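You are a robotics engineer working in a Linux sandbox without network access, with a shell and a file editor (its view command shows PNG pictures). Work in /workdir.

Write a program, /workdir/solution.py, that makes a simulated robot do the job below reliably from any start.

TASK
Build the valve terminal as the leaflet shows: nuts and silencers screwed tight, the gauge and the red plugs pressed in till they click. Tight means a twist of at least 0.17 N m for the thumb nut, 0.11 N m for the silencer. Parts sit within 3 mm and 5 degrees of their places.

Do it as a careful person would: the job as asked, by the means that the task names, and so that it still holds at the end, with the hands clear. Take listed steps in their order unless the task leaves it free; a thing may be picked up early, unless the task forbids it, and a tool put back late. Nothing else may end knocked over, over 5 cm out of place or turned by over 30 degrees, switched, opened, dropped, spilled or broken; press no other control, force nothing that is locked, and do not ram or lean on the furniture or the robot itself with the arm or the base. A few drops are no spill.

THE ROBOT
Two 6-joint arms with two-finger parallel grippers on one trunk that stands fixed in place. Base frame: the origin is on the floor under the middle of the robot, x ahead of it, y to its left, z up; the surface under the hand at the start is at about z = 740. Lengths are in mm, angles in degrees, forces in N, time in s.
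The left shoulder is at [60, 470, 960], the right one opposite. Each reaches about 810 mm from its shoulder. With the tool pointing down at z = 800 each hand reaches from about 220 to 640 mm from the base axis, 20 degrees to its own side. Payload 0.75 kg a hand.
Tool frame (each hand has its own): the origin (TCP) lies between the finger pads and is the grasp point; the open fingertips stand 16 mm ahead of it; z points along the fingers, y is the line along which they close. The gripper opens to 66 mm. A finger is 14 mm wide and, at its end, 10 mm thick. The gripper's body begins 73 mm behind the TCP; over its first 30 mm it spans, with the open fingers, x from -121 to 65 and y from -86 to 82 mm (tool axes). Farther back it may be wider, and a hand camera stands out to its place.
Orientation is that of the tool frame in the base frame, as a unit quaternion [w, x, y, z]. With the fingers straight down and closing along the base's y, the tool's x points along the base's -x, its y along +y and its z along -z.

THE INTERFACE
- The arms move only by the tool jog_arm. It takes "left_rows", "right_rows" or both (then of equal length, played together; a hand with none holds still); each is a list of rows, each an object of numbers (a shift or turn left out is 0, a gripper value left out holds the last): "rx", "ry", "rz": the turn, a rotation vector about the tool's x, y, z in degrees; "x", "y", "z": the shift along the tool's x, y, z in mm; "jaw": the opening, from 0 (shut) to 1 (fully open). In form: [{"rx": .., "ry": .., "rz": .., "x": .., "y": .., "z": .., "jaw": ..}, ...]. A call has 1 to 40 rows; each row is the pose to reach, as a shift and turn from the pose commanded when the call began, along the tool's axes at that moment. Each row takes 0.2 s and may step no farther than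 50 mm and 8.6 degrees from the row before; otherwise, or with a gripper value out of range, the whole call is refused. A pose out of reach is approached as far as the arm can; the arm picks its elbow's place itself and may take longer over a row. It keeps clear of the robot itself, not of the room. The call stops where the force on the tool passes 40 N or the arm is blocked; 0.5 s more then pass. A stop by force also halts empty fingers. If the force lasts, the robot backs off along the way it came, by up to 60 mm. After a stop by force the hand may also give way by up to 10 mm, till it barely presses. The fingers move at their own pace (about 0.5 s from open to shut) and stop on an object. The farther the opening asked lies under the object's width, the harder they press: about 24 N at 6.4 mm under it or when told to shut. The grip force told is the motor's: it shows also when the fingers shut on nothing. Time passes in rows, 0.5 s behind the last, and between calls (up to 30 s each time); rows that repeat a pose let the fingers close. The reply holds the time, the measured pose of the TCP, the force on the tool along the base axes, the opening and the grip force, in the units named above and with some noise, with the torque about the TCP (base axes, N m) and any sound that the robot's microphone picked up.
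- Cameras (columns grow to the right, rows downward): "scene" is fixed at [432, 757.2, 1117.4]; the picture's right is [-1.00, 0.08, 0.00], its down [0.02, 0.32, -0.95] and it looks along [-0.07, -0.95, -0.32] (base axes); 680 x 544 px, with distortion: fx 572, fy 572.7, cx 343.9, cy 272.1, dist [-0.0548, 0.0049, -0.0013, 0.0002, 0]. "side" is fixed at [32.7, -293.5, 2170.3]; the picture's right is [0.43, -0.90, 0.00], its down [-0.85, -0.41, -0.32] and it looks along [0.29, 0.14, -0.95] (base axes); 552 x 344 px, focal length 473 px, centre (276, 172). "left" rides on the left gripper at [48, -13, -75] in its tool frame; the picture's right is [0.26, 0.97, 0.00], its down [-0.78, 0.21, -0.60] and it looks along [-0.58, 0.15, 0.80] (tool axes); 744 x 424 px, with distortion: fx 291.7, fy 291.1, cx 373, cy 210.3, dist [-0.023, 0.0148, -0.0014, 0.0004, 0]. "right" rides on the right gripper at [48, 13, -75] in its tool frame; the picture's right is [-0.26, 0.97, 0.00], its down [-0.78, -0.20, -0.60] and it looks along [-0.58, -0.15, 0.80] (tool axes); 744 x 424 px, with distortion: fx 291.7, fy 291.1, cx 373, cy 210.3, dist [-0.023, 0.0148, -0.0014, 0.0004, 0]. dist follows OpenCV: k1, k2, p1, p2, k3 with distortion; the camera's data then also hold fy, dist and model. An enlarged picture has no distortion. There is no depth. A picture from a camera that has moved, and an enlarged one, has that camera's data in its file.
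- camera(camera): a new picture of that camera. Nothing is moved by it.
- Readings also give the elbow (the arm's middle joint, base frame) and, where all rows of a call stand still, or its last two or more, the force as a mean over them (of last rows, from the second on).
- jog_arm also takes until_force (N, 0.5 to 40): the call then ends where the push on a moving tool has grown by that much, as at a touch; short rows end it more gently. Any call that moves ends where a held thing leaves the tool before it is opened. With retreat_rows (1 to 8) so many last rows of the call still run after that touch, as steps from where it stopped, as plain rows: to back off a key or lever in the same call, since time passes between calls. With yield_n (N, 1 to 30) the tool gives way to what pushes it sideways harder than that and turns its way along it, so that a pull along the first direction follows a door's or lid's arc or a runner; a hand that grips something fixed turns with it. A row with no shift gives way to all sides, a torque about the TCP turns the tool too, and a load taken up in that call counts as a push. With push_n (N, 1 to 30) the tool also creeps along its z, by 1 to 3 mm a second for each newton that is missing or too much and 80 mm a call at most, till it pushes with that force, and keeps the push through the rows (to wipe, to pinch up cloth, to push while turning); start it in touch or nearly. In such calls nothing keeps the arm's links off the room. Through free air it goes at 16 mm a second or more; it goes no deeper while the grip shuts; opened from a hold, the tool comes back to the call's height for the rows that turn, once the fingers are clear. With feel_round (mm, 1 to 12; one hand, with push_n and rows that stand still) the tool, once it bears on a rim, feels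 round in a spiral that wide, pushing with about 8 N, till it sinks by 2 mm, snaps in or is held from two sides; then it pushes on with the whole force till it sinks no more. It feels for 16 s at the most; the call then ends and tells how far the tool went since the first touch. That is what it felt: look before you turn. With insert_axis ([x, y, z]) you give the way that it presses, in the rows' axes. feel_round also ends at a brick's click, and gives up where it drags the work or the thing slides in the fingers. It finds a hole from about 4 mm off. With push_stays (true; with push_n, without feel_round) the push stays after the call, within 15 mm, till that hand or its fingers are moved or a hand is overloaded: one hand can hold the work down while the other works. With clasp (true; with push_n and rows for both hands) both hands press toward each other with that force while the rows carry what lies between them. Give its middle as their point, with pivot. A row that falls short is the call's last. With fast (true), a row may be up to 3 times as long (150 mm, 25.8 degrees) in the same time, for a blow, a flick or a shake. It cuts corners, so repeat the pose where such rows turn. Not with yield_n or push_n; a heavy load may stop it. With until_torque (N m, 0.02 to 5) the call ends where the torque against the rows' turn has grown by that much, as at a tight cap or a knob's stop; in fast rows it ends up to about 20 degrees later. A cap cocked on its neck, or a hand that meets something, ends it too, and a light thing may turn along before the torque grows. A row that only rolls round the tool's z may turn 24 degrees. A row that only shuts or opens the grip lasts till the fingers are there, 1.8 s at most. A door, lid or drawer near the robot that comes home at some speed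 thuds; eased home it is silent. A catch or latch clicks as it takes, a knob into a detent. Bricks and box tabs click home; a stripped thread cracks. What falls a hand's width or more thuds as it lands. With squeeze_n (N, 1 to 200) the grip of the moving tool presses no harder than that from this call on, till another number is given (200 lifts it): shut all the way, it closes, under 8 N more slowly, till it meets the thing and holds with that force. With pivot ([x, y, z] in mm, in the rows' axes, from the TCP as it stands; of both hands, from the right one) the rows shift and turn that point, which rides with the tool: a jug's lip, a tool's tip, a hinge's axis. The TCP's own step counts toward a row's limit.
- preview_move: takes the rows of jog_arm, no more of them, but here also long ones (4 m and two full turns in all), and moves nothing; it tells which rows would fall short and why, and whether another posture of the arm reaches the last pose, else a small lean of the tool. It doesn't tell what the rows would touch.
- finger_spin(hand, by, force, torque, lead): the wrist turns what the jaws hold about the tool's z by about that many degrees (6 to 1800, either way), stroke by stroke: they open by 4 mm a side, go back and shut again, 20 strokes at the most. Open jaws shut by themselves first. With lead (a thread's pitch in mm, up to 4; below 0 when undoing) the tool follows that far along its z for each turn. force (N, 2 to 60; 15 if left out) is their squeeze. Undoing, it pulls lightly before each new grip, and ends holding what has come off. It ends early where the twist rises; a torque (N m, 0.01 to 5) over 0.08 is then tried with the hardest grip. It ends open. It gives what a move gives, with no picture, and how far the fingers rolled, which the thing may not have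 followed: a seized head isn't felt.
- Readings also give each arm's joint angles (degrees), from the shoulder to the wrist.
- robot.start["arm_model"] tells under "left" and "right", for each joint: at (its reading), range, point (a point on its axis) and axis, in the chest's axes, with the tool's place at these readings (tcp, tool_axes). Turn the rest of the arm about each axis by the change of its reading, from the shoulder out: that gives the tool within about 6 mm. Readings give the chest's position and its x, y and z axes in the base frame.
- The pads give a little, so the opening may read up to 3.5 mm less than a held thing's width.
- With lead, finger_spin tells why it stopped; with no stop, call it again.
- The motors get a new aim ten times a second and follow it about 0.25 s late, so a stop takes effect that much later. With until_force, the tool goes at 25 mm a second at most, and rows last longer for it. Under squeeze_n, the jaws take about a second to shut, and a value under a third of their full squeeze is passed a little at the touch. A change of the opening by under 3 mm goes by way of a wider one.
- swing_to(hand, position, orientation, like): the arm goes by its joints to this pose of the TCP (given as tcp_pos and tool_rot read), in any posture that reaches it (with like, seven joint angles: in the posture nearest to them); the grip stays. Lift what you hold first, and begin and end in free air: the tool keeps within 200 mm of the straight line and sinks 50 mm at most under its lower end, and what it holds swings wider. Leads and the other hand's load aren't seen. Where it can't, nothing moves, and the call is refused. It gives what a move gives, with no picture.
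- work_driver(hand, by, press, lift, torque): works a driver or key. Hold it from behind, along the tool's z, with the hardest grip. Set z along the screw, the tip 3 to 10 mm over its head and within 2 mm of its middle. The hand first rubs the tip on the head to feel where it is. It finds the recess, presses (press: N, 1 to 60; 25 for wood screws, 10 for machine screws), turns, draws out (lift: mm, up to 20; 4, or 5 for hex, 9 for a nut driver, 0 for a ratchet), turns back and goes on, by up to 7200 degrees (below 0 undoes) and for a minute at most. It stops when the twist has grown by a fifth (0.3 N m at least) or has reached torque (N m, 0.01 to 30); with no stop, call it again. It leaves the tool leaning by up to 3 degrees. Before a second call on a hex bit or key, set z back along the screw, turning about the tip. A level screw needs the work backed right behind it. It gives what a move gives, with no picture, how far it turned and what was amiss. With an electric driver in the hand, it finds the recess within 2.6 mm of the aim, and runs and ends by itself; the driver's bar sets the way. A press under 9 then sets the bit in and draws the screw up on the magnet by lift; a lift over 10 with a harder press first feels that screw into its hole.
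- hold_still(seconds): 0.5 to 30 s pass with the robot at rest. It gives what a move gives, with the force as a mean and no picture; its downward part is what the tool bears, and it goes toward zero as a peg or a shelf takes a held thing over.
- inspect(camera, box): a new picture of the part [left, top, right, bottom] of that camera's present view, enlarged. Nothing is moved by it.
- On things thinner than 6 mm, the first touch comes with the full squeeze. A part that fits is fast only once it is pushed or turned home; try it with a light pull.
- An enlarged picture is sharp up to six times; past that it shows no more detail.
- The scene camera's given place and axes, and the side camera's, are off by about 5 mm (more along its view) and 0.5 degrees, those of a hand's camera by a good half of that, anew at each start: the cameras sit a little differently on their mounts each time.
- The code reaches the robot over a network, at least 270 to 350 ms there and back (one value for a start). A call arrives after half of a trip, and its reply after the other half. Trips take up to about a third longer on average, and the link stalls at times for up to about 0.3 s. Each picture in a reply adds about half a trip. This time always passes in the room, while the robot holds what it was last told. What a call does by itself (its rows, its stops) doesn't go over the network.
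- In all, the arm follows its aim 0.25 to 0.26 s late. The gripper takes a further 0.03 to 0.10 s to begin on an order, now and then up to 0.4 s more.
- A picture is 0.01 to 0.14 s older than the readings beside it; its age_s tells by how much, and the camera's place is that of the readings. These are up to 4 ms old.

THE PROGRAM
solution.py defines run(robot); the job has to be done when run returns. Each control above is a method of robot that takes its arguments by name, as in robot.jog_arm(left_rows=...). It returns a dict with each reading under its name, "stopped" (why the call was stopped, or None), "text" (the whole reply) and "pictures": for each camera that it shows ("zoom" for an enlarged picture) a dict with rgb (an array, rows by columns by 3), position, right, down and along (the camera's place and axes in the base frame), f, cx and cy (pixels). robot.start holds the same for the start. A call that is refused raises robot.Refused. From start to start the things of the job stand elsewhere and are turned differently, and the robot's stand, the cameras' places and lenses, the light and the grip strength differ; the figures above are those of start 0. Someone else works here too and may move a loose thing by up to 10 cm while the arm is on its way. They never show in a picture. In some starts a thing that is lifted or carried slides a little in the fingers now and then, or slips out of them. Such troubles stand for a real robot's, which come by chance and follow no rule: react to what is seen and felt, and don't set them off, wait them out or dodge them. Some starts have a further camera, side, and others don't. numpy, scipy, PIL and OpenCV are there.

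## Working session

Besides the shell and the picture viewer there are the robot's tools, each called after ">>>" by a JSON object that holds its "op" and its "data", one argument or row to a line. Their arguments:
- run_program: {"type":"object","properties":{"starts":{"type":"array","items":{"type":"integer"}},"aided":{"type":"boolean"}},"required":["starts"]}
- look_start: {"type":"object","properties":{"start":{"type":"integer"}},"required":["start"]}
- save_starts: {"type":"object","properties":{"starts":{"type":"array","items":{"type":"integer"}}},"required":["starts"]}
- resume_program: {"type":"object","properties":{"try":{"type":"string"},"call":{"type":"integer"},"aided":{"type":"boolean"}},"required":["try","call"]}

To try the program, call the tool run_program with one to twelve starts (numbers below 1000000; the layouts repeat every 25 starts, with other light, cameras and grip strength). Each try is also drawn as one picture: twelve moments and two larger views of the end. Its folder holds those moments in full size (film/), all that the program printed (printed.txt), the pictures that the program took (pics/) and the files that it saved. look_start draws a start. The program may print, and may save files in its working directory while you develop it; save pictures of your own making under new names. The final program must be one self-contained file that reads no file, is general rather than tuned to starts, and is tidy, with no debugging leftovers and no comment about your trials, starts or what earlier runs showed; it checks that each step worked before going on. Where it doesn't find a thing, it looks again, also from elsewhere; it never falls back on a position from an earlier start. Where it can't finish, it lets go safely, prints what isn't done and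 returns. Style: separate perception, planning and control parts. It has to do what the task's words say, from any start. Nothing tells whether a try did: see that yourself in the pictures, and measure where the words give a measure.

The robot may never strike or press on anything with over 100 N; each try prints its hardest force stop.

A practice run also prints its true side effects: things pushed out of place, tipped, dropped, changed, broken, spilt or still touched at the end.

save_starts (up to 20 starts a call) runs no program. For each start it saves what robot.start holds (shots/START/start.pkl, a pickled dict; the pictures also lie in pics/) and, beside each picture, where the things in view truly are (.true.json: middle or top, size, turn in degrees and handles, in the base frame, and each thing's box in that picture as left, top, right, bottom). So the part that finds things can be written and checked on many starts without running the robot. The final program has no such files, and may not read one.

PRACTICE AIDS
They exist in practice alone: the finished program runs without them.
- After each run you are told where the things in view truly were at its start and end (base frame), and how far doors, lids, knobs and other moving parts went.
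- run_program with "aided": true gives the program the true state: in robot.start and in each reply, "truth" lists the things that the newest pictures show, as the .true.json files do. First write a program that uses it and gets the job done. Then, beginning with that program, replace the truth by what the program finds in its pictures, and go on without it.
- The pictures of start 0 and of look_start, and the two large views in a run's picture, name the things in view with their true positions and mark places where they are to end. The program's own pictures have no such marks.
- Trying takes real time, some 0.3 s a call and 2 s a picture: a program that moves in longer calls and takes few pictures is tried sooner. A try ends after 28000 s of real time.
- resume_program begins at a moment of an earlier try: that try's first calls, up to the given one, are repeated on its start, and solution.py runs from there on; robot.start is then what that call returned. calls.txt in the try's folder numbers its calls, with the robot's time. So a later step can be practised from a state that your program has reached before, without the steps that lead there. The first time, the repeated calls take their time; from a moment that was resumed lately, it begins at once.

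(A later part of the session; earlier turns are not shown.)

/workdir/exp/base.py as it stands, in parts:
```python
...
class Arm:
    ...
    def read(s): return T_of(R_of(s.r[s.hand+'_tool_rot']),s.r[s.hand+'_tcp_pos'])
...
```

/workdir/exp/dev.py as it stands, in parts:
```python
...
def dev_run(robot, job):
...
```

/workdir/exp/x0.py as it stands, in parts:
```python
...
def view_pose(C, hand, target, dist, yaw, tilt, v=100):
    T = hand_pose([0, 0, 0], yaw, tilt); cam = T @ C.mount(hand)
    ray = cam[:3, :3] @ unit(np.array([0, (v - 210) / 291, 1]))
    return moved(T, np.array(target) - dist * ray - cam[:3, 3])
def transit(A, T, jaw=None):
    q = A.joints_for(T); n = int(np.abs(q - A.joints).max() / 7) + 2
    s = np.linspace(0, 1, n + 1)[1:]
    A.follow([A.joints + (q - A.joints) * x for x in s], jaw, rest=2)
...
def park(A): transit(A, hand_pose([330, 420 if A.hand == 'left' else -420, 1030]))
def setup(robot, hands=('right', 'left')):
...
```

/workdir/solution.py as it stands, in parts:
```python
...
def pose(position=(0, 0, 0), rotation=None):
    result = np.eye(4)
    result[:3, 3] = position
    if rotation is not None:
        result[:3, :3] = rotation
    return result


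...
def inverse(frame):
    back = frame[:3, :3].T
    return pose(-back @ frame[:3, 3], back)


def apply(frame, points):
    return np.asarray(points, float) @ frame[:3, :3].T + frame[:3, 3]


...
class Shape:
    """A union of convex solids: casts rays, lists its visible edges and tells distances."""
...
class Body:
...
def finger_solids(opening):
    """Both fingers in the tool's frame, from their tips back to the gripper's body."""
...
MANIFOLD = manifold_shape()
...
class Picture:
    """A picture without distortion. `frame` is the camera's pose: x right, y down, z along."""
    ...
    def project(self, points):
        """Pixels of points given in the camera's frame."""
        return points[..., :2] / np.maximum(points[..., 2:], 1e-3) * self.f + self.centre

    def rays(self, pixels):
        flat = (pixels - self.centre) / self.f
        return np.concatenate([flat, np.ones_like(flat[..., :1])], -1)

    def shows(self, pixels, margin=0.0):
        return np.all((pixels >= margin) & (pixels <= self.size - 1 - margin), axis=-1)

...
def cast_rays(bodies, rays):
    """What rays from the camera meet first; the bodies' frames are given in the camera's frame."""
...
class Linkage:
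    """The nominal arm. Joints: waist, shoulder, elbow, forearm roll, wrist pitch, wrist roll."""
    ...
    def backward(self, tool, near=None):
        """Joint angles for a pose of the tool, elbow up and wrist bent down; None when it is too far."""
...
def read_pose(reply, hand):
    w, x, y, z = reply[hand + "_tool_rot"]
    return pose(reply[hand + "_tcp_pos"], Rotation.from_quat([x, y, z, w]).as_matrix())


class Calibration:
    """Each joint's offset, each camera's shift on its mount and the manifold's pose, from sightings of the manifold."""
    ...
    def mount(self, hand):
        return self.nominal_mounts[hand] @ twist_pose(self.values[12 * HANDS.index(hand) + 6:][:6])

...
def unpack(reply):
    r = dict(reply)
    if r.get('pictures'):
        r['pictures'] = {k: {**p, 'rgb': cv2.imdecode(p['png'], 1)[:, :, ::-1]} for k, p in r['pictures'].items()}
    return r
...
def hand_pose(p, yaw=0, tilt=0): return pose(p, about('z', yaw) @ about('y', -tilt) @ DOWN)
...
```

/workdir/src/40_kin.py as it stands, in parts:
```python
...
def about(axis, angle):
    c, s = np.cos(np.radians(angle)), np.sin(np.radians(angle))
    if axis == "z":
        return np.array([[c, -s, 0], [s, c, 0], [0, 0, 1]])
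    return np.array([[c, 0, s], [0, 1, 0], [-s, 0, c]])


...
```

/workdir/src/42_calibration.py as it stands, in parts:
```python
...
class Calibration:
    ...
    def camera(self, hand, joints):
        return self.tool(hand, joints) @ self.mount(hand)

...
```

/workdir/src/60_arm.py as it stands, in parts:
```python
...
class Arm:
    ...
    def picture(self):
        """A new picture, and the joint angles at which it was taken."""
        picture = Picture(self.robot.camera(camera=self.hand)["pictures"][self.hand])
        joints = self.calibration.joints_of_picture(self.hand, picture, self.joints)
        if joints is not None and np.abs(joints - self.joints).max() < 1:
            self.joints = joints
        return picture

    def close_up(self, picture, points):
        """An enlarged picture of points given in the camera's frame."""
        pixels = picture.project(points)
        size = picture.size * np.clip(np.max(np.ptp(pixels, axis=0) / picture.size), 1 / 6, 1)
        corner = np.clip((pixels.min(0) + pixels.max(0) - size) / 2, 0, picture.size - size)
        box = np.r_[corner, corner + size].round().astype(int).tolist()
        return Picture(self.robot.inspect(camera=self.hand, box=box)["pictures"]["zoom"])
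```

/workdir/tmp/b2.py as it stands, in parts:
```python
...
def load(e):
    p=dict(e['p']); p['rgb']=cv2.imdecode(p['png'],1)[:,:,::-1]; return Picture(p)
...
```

View /workdir/tmp/a.png

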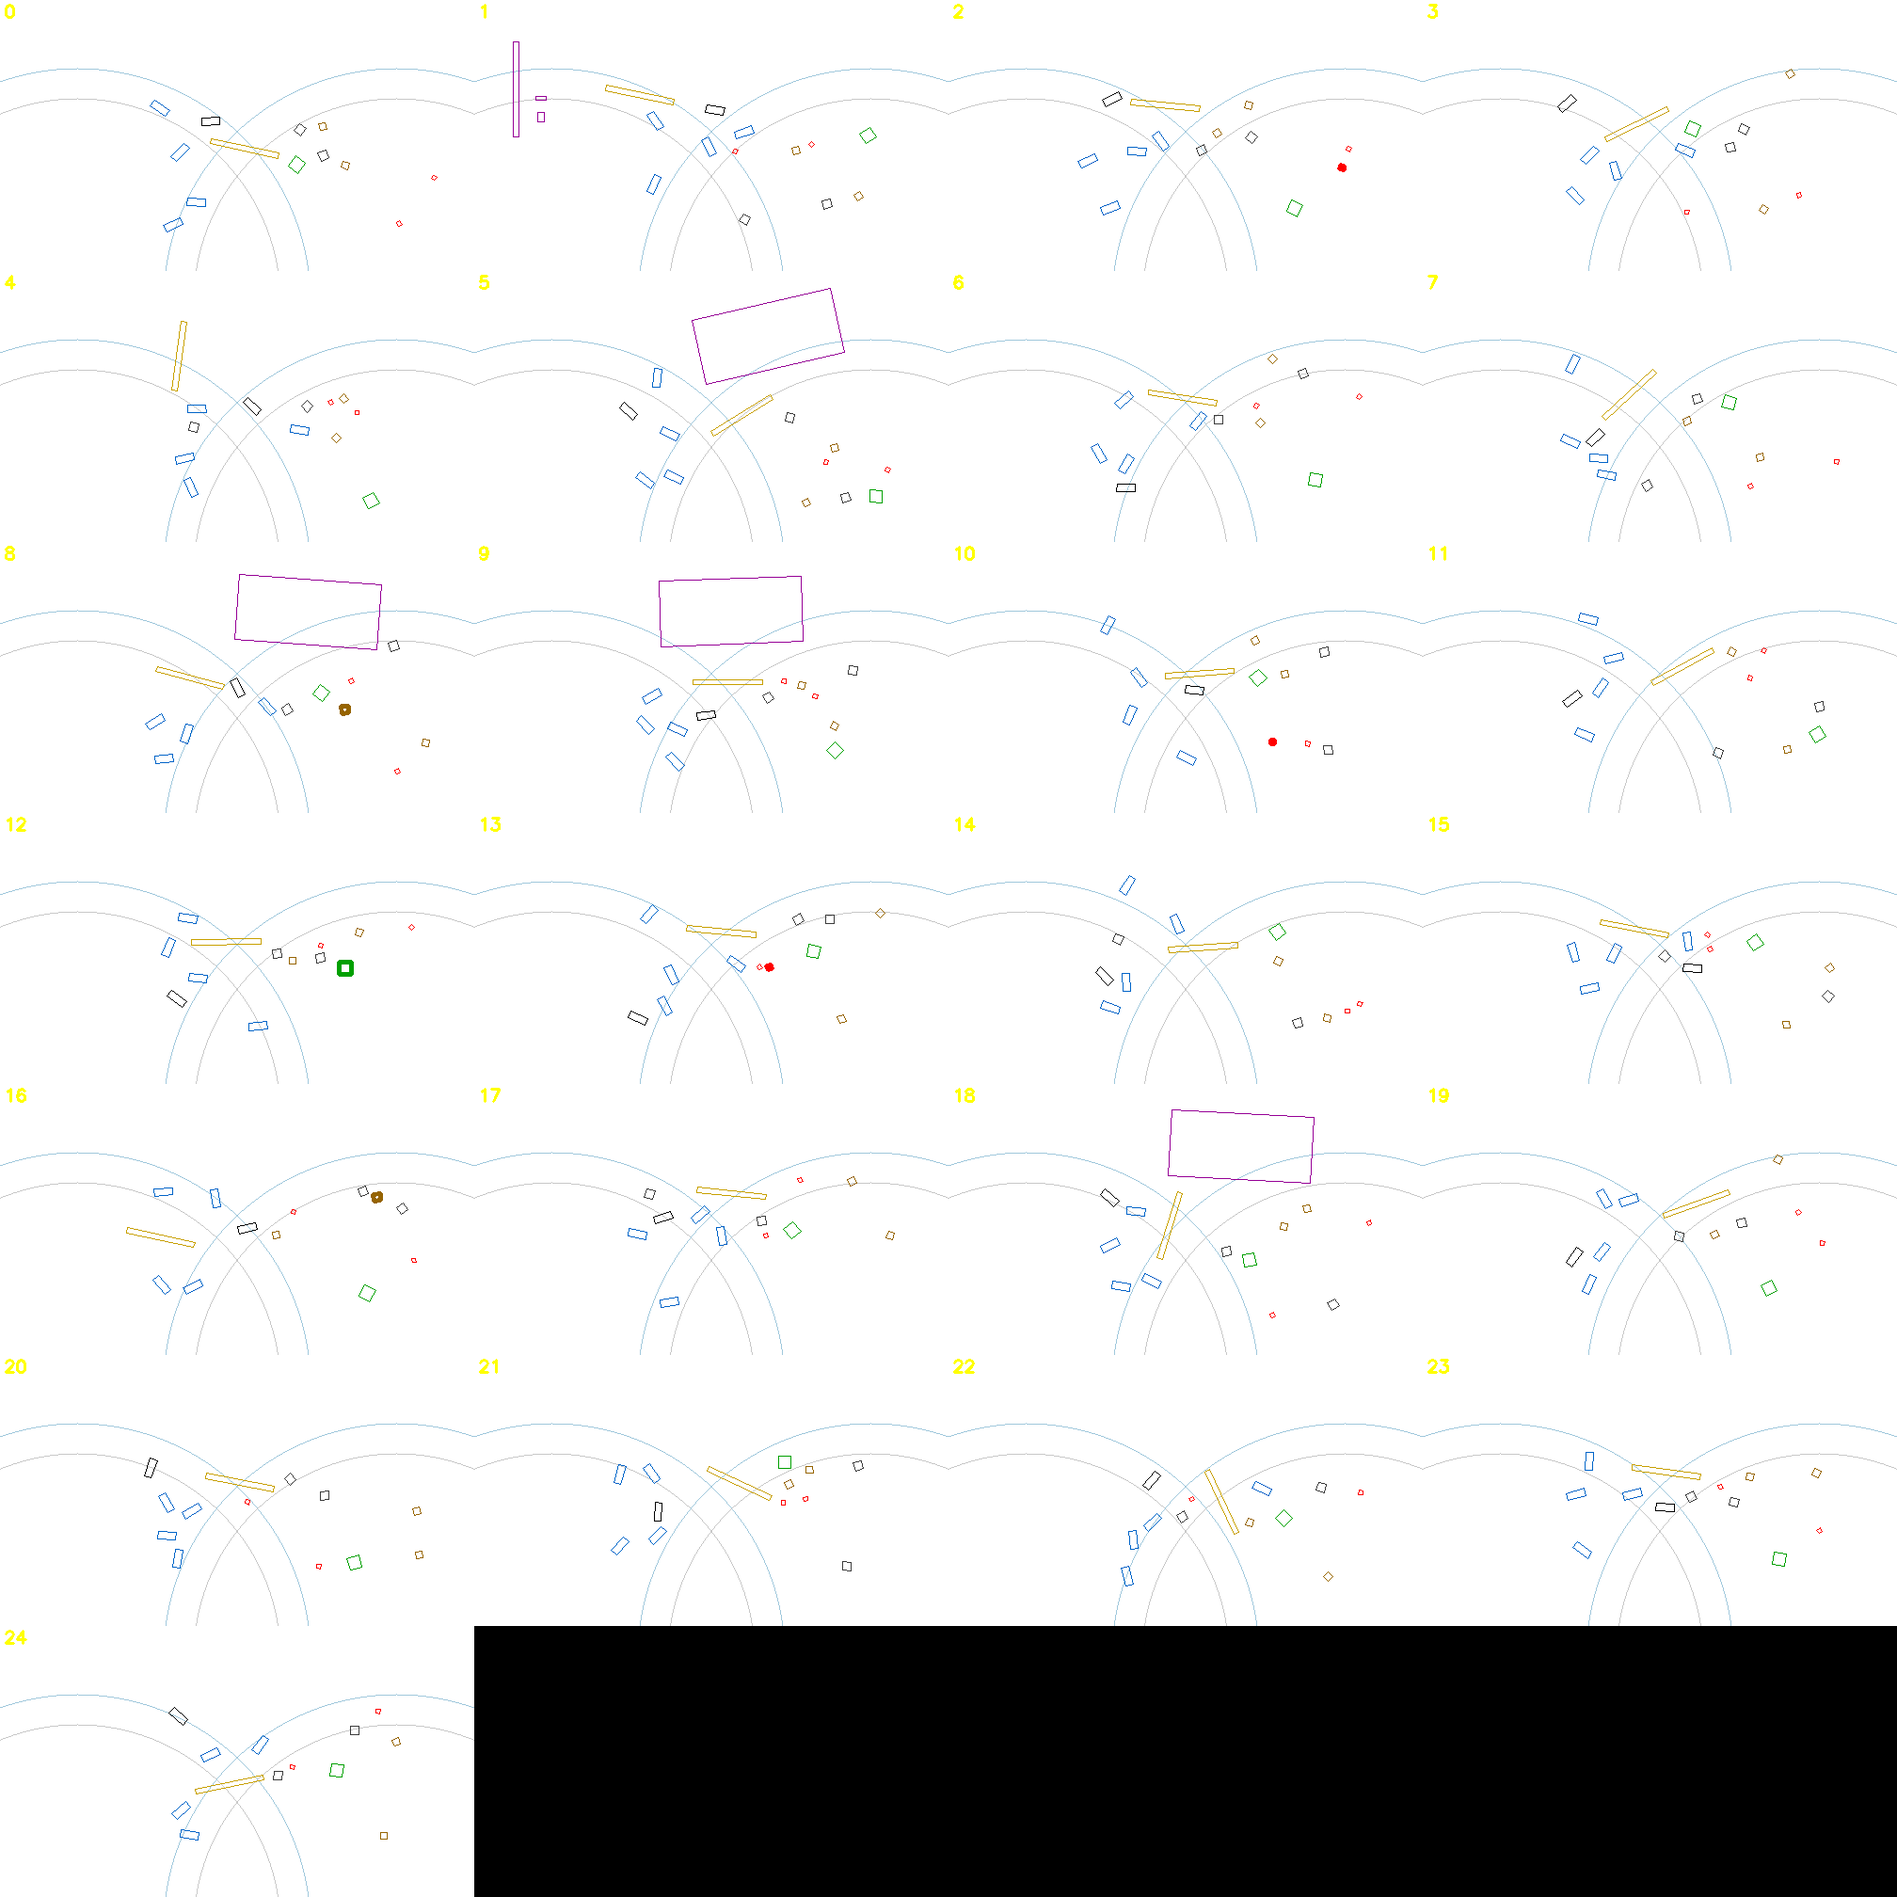

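```bash
cd /workdir && cat > tmp/fr.py <<'EOF'
exec(open('solution.py').read().split('DOWN = np.diag')[0])
import sys
L=pickle.load(open('runs/016_start0/log.pkl','rb'))
st=unpack(L[0][2]); lk=Linkage('left',st)
prev=None
rows=[]
for n,(name,kw,r) in enumerate(L):
    if name in('camera','inspect','start'): continue
    coarse=np.delete(r['left_joint angles'],2); q=lk.backward(read_pose(r,'left'),coarse)
    aim=np.delete(kw['like'],2) if name=='swing_to' and kw['hand']=='left' else None
    if aim is not None and prev is not None and prev[0] is not None:
        rows.append((n,aim-prev[0],q-prev[1],q-aim,prev[1]-prev[0],q))
    prev=(aim,q)
for n,da,dq,lag,l0,q in rows[:46]:
    print(n,' | '.join('%5.2f %5.2f %5.2f'%(da[j],dq[j],lag[j]) for j in range(5)))
print(rows[10][-1]); print(L[50][2]['text'])
EOF
./py tmp/fr.py; ./py - <<'EOF'
import pickle,numpy as np
LAY=pickle.load(open('/workdir/tmp/lay.pkl','rb'))
print(sorted({t['centre'][2] for n in LAY for t in LAY[n] if t['name']=='solenoid valve'}))
print({tuple(np.round(pickle.load(open(f'/workdir/shots/{n}/start.pkl','rb'))['chest position'])) for n in range(25)})
EOF
```

```text
32 -0.70 -0.38  0.14 |  3.00  1.37  0.17 |  2.10  1.03 -0.24 |  1.30  0.82 -0.28 | -1.30 -1.31  0.23
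33  0.00 -0.10  0.04 |  1.10  1.31  0.38 |  0.06  0.28 -0.02 |  0.16  0.20 -0.24 | -1.50 -1.12  0.61
34  0.00 -0.00  0.04 |  0.85  0.87  0.40 |  0.00 -0.07 -0.09 |  0.30  0.32 -0.22 | -1.72 -1.82  0.52
35  0.00 -0.00  0.04 |  0.61  0.33  0.12 |  0.00  0.06 -0.03 |  0.03  0.25 -0.01 | -0.37 -0.80  0.09
36 -0.07 -0.04  0.07 |  0.59  0.46 -0.01 |  0.02  0.24  0.19 |  0.00  0.05  0.04 |  0.00 -0.37 -0.28
47 -0.69 -0.45  0.14 |  2.83  0.12  0.29 |  1.89  1.12  0.16 |  1.33  0.93 -0.27 | -1.28 -1.01  0.12
48 -0.01 -0.06  0.09 |  0.00  0.36  0.65 |  0.00 -0.05  0.11 |  0.05  0.14 -0.17 | -0.52 -0.41  0.23
49 -0.04  0.01  0.15 |  0.00  0.02  0.67 |  0.00  0.03  0.14 |  0.19 -0.01 -0.37 | -0.31 -0.16  0.39
50  0.00 -0.01  0.13 |  0.03  0.05  0.70 |  0.00 -0.07  0.07 |  0.04  0.19 -0.22 | -0.24 -0.68 -0.05
51 -0.02 -0.13  0.02 |  0.43  0.06  0.33 |  0.28  0.56  0.36 |  0.00  0.36  0.14 | -0.20 -0.37 -0.22
52  0.68  0.48 -0.17 | -3.14 -0.29  3.18 | -2.46 -1.61  1.20 | -1.61 -1.56  0.19 |  2.71  2.43 -0.50
53 -0.69 -0.45  0.06 |  2.71 -0.00  0.46 |  1.49  0.21 -0.07 |  1.32  0.93 -0.21 | -1.17 -0.40  0.27
54  0.00  0.03  0.10 |  0.07 -0.03  0.36 |  0.37  0.52  0.08 |  0.19  0.02 -0.37 | -0.51 -0.60  0.18
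55  0.00  0.01  0.11 |  0.28  0.28  0.37 |  0.00  0.10  0.17 |  0.10  0.05 -0.42 | -0.26 -0.26  0.17
56  0.00 -0.02  0.09 |  0.10  0.29  0.57 |  0.00 -0.10  0.08 |  0.04  0.04 -0.41 | -0.21  0.04  0.43
57  0.00  0.00  0.09 |  0.28  0.25  0.53 |  0.26  0.19  0.01 |  0.08  0.27 -0.23 | -0.86 -0.70  0.58
58 -0.05  0.03  0.17 |  0.74  0.30  0.08 |  0.51  0.48 -0.02 | -0.30  0.06  0.13 | -0.53 -0.98  0.13
61 -0.61 -0.36  0.14 |  2.54 -0.06  0.42 |  1.72  0.66  0.26 |  1.26  0.96 -0.15 | -1.32 -0.69 -0.08
62 -0.08 -0.15  0.08 |  0.19  0.08  0.31 |  0.00 -0.01  0.25 |  0.00  0.04 -0.11 | -0.21  0.07  0.20
63  0.00 -0.04  0.04 |  0.38  0.61  0.54 |  0.00  0.09  0.34 |  0.15  0.12 -0.14 | -0.45 -0.20  0.46
64 -0.03  0.02  0.09 |  0.00  0.12  0.66 |  0.00 -0.19  0.15 |  0.27  0.06 -0.35 | -0.55 -0.53  0.47
65  0.00 -0.01  0.08 |  0.25  0.15  0.55 |  0.32  0.11 -0.06 |  0.08  0.13 -0.30 | -0.50 -0.48  0.49
68 -0.69 -0.36  0.13 |  2.58  0.10  0.59 |  1.39  0.14 -0.18 |  1.20  0.53 -0.37 | -0.97 -0.44  0.24
69  0.00 -0.03  0.10 |  0.06 -0.02  0.51 |  0.60  0.94  0.15 |  0.29  0.39 -0.27 | -0.69 -0.84  0.09
70 -0.02 -0.03  0.09 |  0.18  0.20  0.53 |  0.00 -0.00  0.15 |  0.09  0.03 -0.34 | -0.38 -0.06  0.41
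71 -0.01  0.02  0.13 |  0.13  0.15  0.56 |  0.00 -0.02  0.13 |  0.13  0.00 -0.46 | -0.43 -0.15  0.68
72  0.00 -0.18 -0.05 |  0.49  0.35  0.43 |  0.11 -0.05 -0.03 |  0.06  0.62  0.10 | -0.80 -0.91  0.57
75 -0.68 -0.44  0.12 |  2.41  0.14  0.83 |  1.83  0.39 -0.31 |  1.42  1.09 -0.27 | -1.29 -0.49  0.44
76 -0.04 -0.06  0.10 |  0.00  0.00  0.84 |  0.25  0.21 -0.35 |  0.07  0.14 -0.19 | -0.55 -0.22  0.77
77  0.00  0.02  0.12 |  0.18  0.01  0.67 |  0.19  0.35 -0.19 |  0.01 -0.03 -0.23 | -0.66 -0.95  0.48
78 -0.00 -0.03  0.09 |  0.24  0.02  0.45 |  0.00  0.42  0.22 |  0.00  0.04 -0.19 |  0.00 -0.42  0.06
79  0.00 -0.01  0.08 |  0.58  0.27  0.13 |  0.00  0.26  0.49 |  0.11  0.05 -0.25 | -0.43 -0.64 -0.15
82 -0.67 -0.37  0.10 |  2.17 -0.08  1.04 |  1.96  1.34  0.24 |  1.32  0.86 -0.26 | -1.49 -1.61 -0.11
83 -0.14 -0.11  0.13 |  0.00  0.01  1.04 |  0.00  0.02  0.25 |  0.55  0.52 -0.30 | -0.32  0.07  0.29
84 -0.02 -0.04  0.10 |  0.09  0.03  0.98 |  0.00 -0.06  0.19 |  0.00 -0.01 -0.31 | -0.49 -0.08  0.69
85  0.00 -0.01  0.09 |  0.24  0.01  0.75 |  0.00  0.00  0.20 |  0.08  0.09 -0.30 | -0.46 -0.64  0.52
86  0.00  0.01  0.10 |  0.76  0.15  0.15 |  0.07  0.33  0.46 |  0.07  0.27 -0.11 | -0.32 -0.96 -0.13
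89 -0.65 -0.35  0.16 |  1.96 -0.05  1.01 |  1.41  0.89  0.08 |  1.31  0.90 -0.23 | -0.94 -0.48  0.13
90 -0.06 -0.12  0.10 |  0.25  0.00  0.76 |  0.30  0.19 -0.03 |  0.00  0.02 -0.21 | -0.62 -0.38  0.37
91  0.00  0.00  0.10 |  0.46  0.01  0.31 |  0.23  0.46  0.21 |  0.17  0.24 -0.13 | -0.54 -0.95 -0.04
92 -0.02  0.01  0.13 |  0.46  0.60  0.45 |  0.06  0.09  0.24 |  0.00 -0.02 -0.15 |  0.00 -0.11 -0.16
93 -0.00 -0.02  0.11 |  0.41  0.09  0.13 |  0.00 -0.11  0.12 |  0.00 -0.00 -0.15 | -0.37  0.03  0.24
96 -0.71 -0.33  0.22 |  1.99 -0.05  1.04 |  1.57  0.58  0.11 |  1.28  0.66 -0.43 | -1.18 -0.85  0.03
97 -0.05 -0.21  0.06 |  0.21  0.01  0.84 |  0.13  0.06  0.04 |  0.22  0.40 -0.25 | -0.27 -0.15  0.15
98  0.00  0.04  0.10 |  0.41  0.01  0.44 |  0.17  0.21  0.07 |  0.29  0.15 -0.40 | -0.39 -0.24  0.30
99  0.00 -0.01  0.09 |  0.52  0.59  0.51 |  0.03  0.31  0.35 |  0.06  0.11 -0.34 | -0.34 -0.67 -0.03
[ 52.72  51.04  54.84  13.3   68.15 -35.73]
time: 119.1
left_tcp_pos: [379.9, -19.7, 820.1]
left_tool_rot: [0.042, 0.664, 0.736, -0.125]
left_force: [4.8, -5.4, 4.2]
left_wrist_torque: [0.33, 0.17, -0.09]
left_gripper_width: 53.5
left_finger_force: 24.0
left_joint angles: [52.3, 51.2, 0.0, 55.9, 14.5, 66.2, -37.0]
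left_elbow: [228.2, 253.6, 1103.3]
right_tcp_pos: [324.2, -419.6, 1033.7]
right_tool_rot: [0.007, 0.007, 1.0, 0.009]
right_force: [1.9, -0.1, -0.6]
right_wrist_torque: [-0.01, 0.0, 0.02]
right_gripper_width: 65.9
right_finger_force: 0.1
right_joint angles: [10.2, -17.3, 0.0, 113.2, 0.8, 83.2, 10.9]
right_elbow: [27.6, -477.7, 1262.5]
chest position: [0.0, 0.1, 960.0]
chest axes: [[1.0, 0.0, 0.0], [0.0, 1.0, 0.0], [0.0, 0.0, 1.0]]
[763.0]
{(np.float64(0.0), np.float64(0.0), np.float64(960.0))}
```

```bash
cd /workdir && cat exp/x5.py; cat runs/015_start0/notes.txt | tail -75 | cut -c1-170
```

```text
def job(robot):
    C = Calibration(robot.start); arms = {h: Arm(robot, h, C) for h in HANDS}
    for h in HANDS:
        A = arms[h]; A.swing(A.joints_for(hand_pose([330, 420 if h == 'left' else -420, 1030])))
    A = arms['right']; T = hand_pose([390, -70, 880], 60); goal = A.joints_for(T); transit(A, T)
    way = np.array([1, 1, 1, 1, -1, 1.]); lag = A._lag(way); begin = goal - way * A.RUN_UP
    def rec(tag): note(tag, A.joints - A.aim, A.joints - goal, A.tool[:3, 3] - T[:3, 3], A.reply['right_force'])
    for k in range(4):
        A.swing(begin - A._lag(-way)); A.swing(goal - lag); rec('same')
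    base = A.aim
    for k in range(1, 9): A.swing(base + way * 0.08 * k); rec('creep')
    for k in range(3): builtin(A, 2); rec('zero')
    for k in range(3):
        A.swing(begin - A._lag(-way)); A.swing(goal - lag); rec('same')
        for i in range(3): A.swing(A.joints_for(moved(T, -3 * (i + 1) * Z)) - lag); rec('down')
    for k in range(3):
        A.swing(begin - A._lag(-way)); A.swing(goal - lag); rec('same')
        builtin(A, 1 + k, push_n=3); rec('push')
def run(robot): dev_run(robot, job)
[5 11] same [-0.13  0.24 -0.02 -0.31  0.09 -0.12] [ 0.02  0.24  0.43 -0.06 -0.16  0.13] [-1.2 -1.5 -4.3] [3.9, 3.0, 5.4]
[7 13] same [-0.11  0.26 -0.02 -0.26  0.18 -0.1 ] [ 0.04  0.26  0.43 -0.01 -0.07  0.15] [-1.7 -1.5 -4.5] [3.1, 3.4, 5.3]
[9 15] same [-0.03  0.13  0.15 -0.46 -0.04 -0.07] [ 0.12  0.13  0.6  -0.21 -0.29  0.18] [-1.7 -1.4 -4.2] [3.2, 2.9, 5.5]
[11 18] same [-0.13  0.26 -0.06 -0.26  0.22 -0.07] [ 0.02  0.26  0.39 -0.01 -0.03  0.18] [-1.5 -1.6 -4.3] [3.6, 3.4, 4.6]
[12 19] creep [-0.15  0.2   0.23 -0.19 -0.02 -0.03] [ 0.08  0.28  0.76  0.14 -0.35  0.3 ] [-2.8 -1.5 -6.3] [3.9, 3.4, 4.7]
[13 20] creep [-0.07  0.24  0.12 -0.27 -0.04  0.04] [ 0.24  0.4   0.73  0.14 -0.45  0.45] [-3.7 -0.4 -7.3] [2.8, 2.4, 4.8]
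[14 21] creep [-0.14  0.29  0.09 -0.15  0.04 -0.18] [ 0.25  0.53  0.78  0.34 -0.45  0.31] [-4.6 -0.2 -8.7] [3.5, 3.3, 4.2]
[15 22] creep [-0.13  0.26  0.3  -0.23 -0.22 -0.18] [ 0.34  0.58  1.07  0.34 -0.79  0.39] [ -5.4  -0.  -10.6] [4.3, 4.9, 5.4]
[16 23] creep [-0.19  0.36  0.19 -0.07 -0.01 -0.2 ] [ 0.36  0.76  1.04  0.58 -0.66  0.45] [ -6.6   0.2 -12. ] [-0.8, -3.2, 3.0]
[17 24] creep [-0.17  0.38  0.15 -0.26 -0.03 -0.15] [ 0.46  0.86  1.08  0.47 -0.76  0.58] [ -7.    0.5 -13.1] [-0.6, -2.0, 4.6]
[18 25] creep [-0.19  0.36  0.15 -0.03  0.03 -0.27] [ 0.52  0.92  1.16  0.78 -0.78  0.54] [ -8.5   1.1 -14.1] [-1.4, -2.9, 3.0]
[19 26] creep [-0.18  0.3   0.13 -0.1   0.03 -0.26] [ 0.61  0.94  1.22  0.79 -0.86  0.63] [ -9.2   1.6 -14.6] [2.5, 0.2, 4.5]
[20 27] zero [-0.17  0.29  0.24 -0.1  -0.06 -0.25] [ 0.62  0.93  1.33  0.79 -0.95  0.64] [ -9.4   1.5 -15. ] [0.8, 0.0, 4.9]
[21 29] zero [-0.12  0.35  0.15 -0.17  0.11 -0.18] [ 0.67  0.99  1.24  0.72 -0.78  0.71] [ -9.7   1.4 -15.1] [0.6, 0.1, 4.6]
[22 30] zero [-0.11  0.34  0.22 -0.17  0.05 -0.17] [ 0.68  0.98  1.31  0.72 -0.84  0.72] [ -9.9   1.4 -15.4] [1.0, -1.1, 4.8]
[24 32] same [-0.12  0.31 -0.07 -0.15  0.14  0.01] [ 0.03  0.31  0.38  0.1  -0.11  0.26] [-1.7 -1.1 -4.7] [3.0, 3.0, 4.9]
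[25 33] down [-0.13  0.43 -0.19 -0.04  0.09 -0.03] [ 0.02  0.62  0.52  0.21 -0.6   0.22] [-1.6 -0.5 -8.2] [3.7, 2.3, 5.2]
[26 34] down [-0.18  0.31 -0.06  0.03 -0.05 -0.11] [-0.03  0.68  0.9   0.28 -1.2   0.14] [ -1.4  -0.6 -10.7] [2.8, 3.0, 5.7]
[27 36] down [-0.1   0.21  0.13 -0.04 -0.   -0.01] [ 0.05  0.78  1.34  0.21 -1.59  0.24] [ -2.4  -1.1 -13.8] [2.4, 3.9, 5.2]
[29 38] same [-0.15  0.28 -0.09 -0.15  0.18 -0.12] [ 0.    0.28  0.36  0.1  -0.07  0.13] [-1.5 -1.3 -4.4] [2.7, 3.3, 5.1]
[30 39] down [-0.1   0.42 -0.19 -0.07  0.36  0.  ] [ 0.05  0.61  0.52  0.18 -0.34  0.25] [-2.3 -1.1 -8.1] [1.1, 1.2, 4.2]
[31 40] down [-0.11  0.56 -0.49 -0.07  0.53 -0.01] [ 0.04  0.93  0.47  0.18 -0.61  0.24] [ -1.8  -0.6 -10.8] [3.8, 3.8, 6.6]
[32 41] down [-0.09  0.56 -0.43 -0.07  0.45  0.01] [ 0.06  1.13  0.79  0.18 -1.13  0.26] [ -2.   -0.6 -14.2] [3.1, 3.1, 5.6]
[34 43] same [-0.13  0.09  0.26 -0.24 -0.19 -0.24] [ 0.02  0.09  0.71  0.01 -0.44  0.01] [-1.5 -1.5 -4.4] [2.8, 3.0, 4.5]
[35 44] down [-0.1   0.14  0.28 -0.24 -0.25 -0.21] [ 0.05  0.32  0.99  0.01 -0.95  0.04] [-1.7 -1.3 -7.9] [2.8, 2.4, 5.2]
[36 46] down [-0.08  0.18  0.16 -0.24 -0.18 -0.19] [ 0.07  0.56  1.13  0.01 -1.32  0.06] [ -1.7  -1.  -10.7] [3.1, 2.6, 4.8]
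[37 46] down [-0.06  0.08  0.5  -0.24 -0.42 -0.17] [ 0.09  0.65  1.72  0.01 -2.01  0.08] [ -2.3  -1.5 -14.5] [2.3, 2.3, 6.3]
[39 49] same [-0.14  0.27  0.01 -0.11  0.21 -0.03] [ 0.01  0.27  0.46  0.14 -0.04  0.22] [-2.  -1.6 -4.7] [2.8, 3.4, 5.1]
[40 50] push [-0.15  0.31  0.35 -0.04 -0.32 -0.05] [ 0.    0.31  0.8   0.21 -0.57  0.2 ] [-2.1 -1.4 -6.8] [1.7, 2.1, 4.5]
[42 52] same [-0.1   0.47 -0.39 -0.37  0.38  0.08] [ 0.05  0.47  0.06 -0.12  0.13  0.33] [-0.9 -1.1 -4.5] [3.0, 3.1, 5.0]
[43 53] push [-0.07  0.64  0.23 -0.15 -0.5   0.05] [ 0.08  0.64  0.68  0.1  -0.75  0.3 ] [-1.9 -0.7 -9.2] [3.4, 3.4, 5.8]
[45 56] same [-0.16  0.25 -0.03 -0.15  0.17 -0.04] [-0.01  0.25  0.42  0.1  -0.08  0.21] [-1.5 -1.5 -4.3] [3.7, 3.4, 5.4]
[46 57] push [-0.14  0.66  0.66 -0.08 -1.09 -0.03] [ 0.01  0.66  1.11  0.17 -1.34  0.22] [ -1.7  -1.  -11.5] [3.4, 4.3, 5.8]
```

```bash
cd /workdir && ./mont 2 744 shots/0/pics/*_right.png shots/3/pics/*_left.png shots/8/pics/*_right.png shots/17/pics/*_right.png
```

```text
(no output)
```

View /workdir/tmp/a.png

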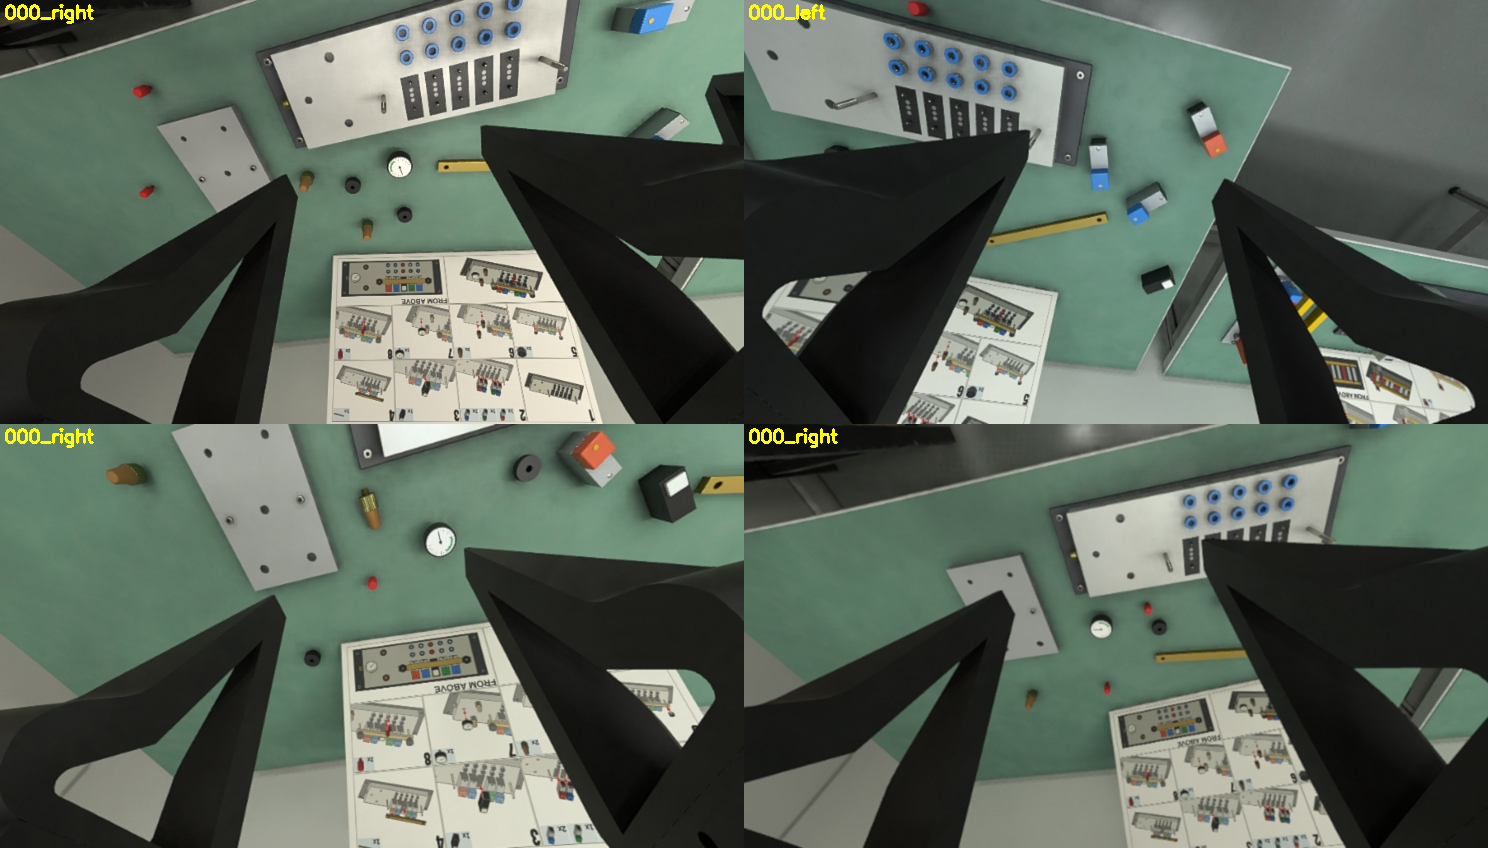

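```bash
cd /workdir && cat > tmp/cov.py <<'EOF'
exec(open('solution.py').read().split('REPLAY = (')[0])
st=pickle.load(open('shots/0/start.pkl','rb')); C=Calibration(st)
g=np.stack(np.meshgrid(np.arange(230,800,10),np.arange(-660,340,10),indexing='ij'),-1).reshape(-1,2); pts=np.c_[g,np.full(len(g),755.)]
V={'right':[((300,-480,1000),15,-8),((480,-480,1000),15,-8),((490,-250,1000),15,-5),((300,-220,1000),15,-8),((400,-350,1000),-20,22)],
   'left':[((300,170,1000),-15,-8),((490,200,1000),-15,-8),((450,30,1000),-15,3),((400,150,1000),-15,22)]}
cnt=np.zeros(len(pts))
for h in V:
    P=Picture(st['pictures'][h])
    for p,yaw,tilt in V[h]:
        T=hand_pose(p,yaw,tilt); print(h,C.linkages[h].backward(T)); cam=T@C.mount(h); s=apply(inverse(cam),pts); px=P.project(s)
        hits=cast_rays([Body(Shape(finger_solids(62)),inverse(C.mount(h))),Body(MANIFOLD,inverse(cam)@pose([410,-90,776]))],P.rays(px))
        cnt+=P.shows(px,12)&(hits.depth>s[:,2])&(np.linalg.norm(s,axis=1)<520)
im=cv2.resize(cv2.applyColorMap((np.minimum(cnt,5).reshape(57,100)[::-1,::-1]*50).astype(np.uint8),cv2.COLORMAP_JET),(744,424),interpolation=0)
P=Picture(st['pictures']['right']); u=np.stack(np.meshgrid(np.arange(744),np.arange(424)),-1).reshape(-1,2)
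hits=cast_rays([Body(Shape(finger_solids(66)),inverse(C.mount('right')))],P.rays(u[::1].astype(float)))
b=P.rgb[:,:,::-1].copy(); b[(hits.body>=0).reshape(424,744),2]+=80
cv2.imwrite('tmp/a.png',np.hstack([im,b]))
EOF
./py tmp/cov.py
```

```text
right [ -0.6  -16.02 118.95  -2.15  84.78 -15.26]
right [ -0.36  17.78  77.92  -2.11  92.01 -15.29]
right [26.68 29.64 58.92  1.02 96.34 11.75]
right [43.95  3.23 98.02  3.87 85.77 28.42]
right [ 28.36  -7.96 113.48 -18.71  60.79  55.58]
left [49.02  9.99 89.12  4.47 87.55 33.57]
left [ 31.25  39.8   41.51   2.33 106.36  16.75]
left None
left [ 48.31   9.62  92.07 -13.69  60.37  38.22]
```

View /workdir/tmp/a.png

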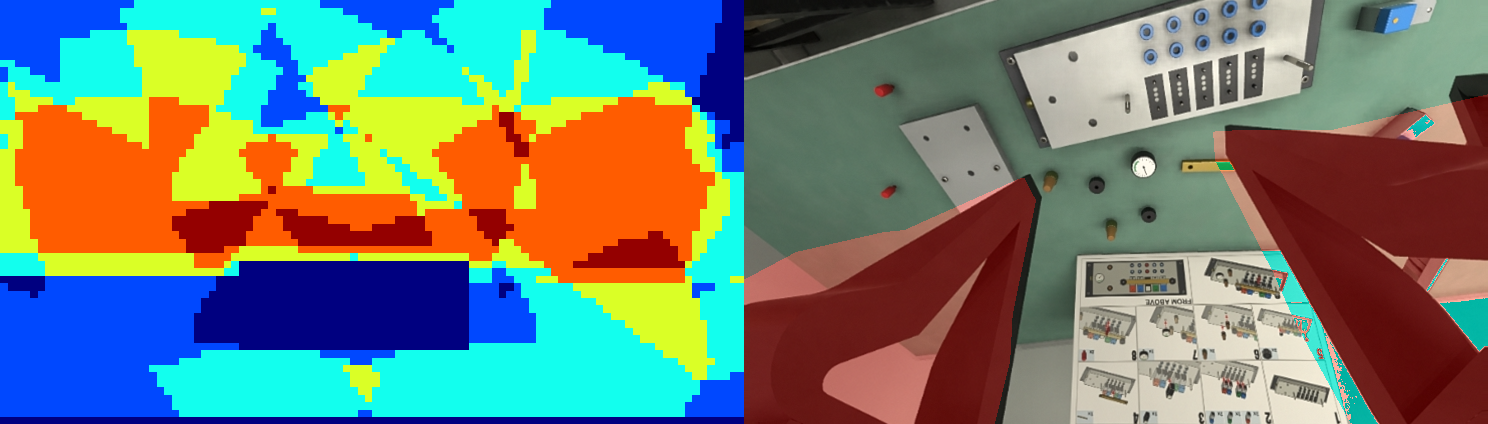

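```bash
cd /workdir && cat > exp/x6.py <<'EOF'
VIEWS={'right':[((280,-480,1000),15,-8),((480,-480,1000),15,-8),((490,-250,1000),15,-5),((280,-220,1000),15,-12),((400,-350,1000),-20,22)],
   'left':[((280,170,1000),-15,-12),((480,220,1000),-15,-8),((400,60,1000),-15,10),((400,150,1000),-15,25)]}
def job(robot):
    C, arms = setup(robot)
    for h in VIEWS:
        A = arms[h]
        for p, yaw, tilt in VIEWS[h]:
            transit(A, hand_pose(p, yaw, tilt)); A.picture()
        if h == 'right':
            transit(A, hand_pose((480, -230, 960), 15, 5)); P = A.picture()
            lf = [t for e in robot.log if isinstance(e[2], dict) for t in e[2].get('truth', []) if 'leaf' in t['name'] or 'instr' in t['name']]
            if lf:
                F = pose([*lf[-1]['centre'][:2], 740], about('z', lf[-1]['yaw'] + 90 if lf[-1]['yaw'] < 0 else lf[-1]['yaw'] - 90))
                transit(A, view_pose(C, h, apply(F, [-80, -100, 30]), 300, 15, 0, 280)); P = A.picture()
                A.close_up(P, apply(inverse(C.camera(h, A.joints)) @ F, [[-96, -210, 0], [-96, 0, 0], [-50, -210, 90], [-50, 0, 90]]))
        park(A)
def run(robot): dev_run(robot, job)
EOF
./mk exp/x0.py exp/x6.py; ./py - <<'EOF'
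import pickle
L=pickle.load(open('/workdir/runs/016_start0/log.pkl','rb'))
print([ (n,e[0]) for n,e in enumerate(L) if 'truth' in e[2]][:5])
LAY=pickle.load(open('/workdir/tmp/lay.pkl','rb'))
print([t for t in LAY[5] if t['size'][0]>300])
EOF
```

```text
[(0, 'start'), (1, 'swing_to'), (2, 'swing_to'), (3, 'jog_arm'), (4, 'camera')]
[{'name': 'leaflet', 'centre': [756.0, -168.0, 873.0], 'size': [420.0, 193.0, 265.0], 'yaw': -77.0, 'tilt': 0, 'foot_top_z': [740.0, 1005.0], 'box': [32, 230, 334, 429]}]
```

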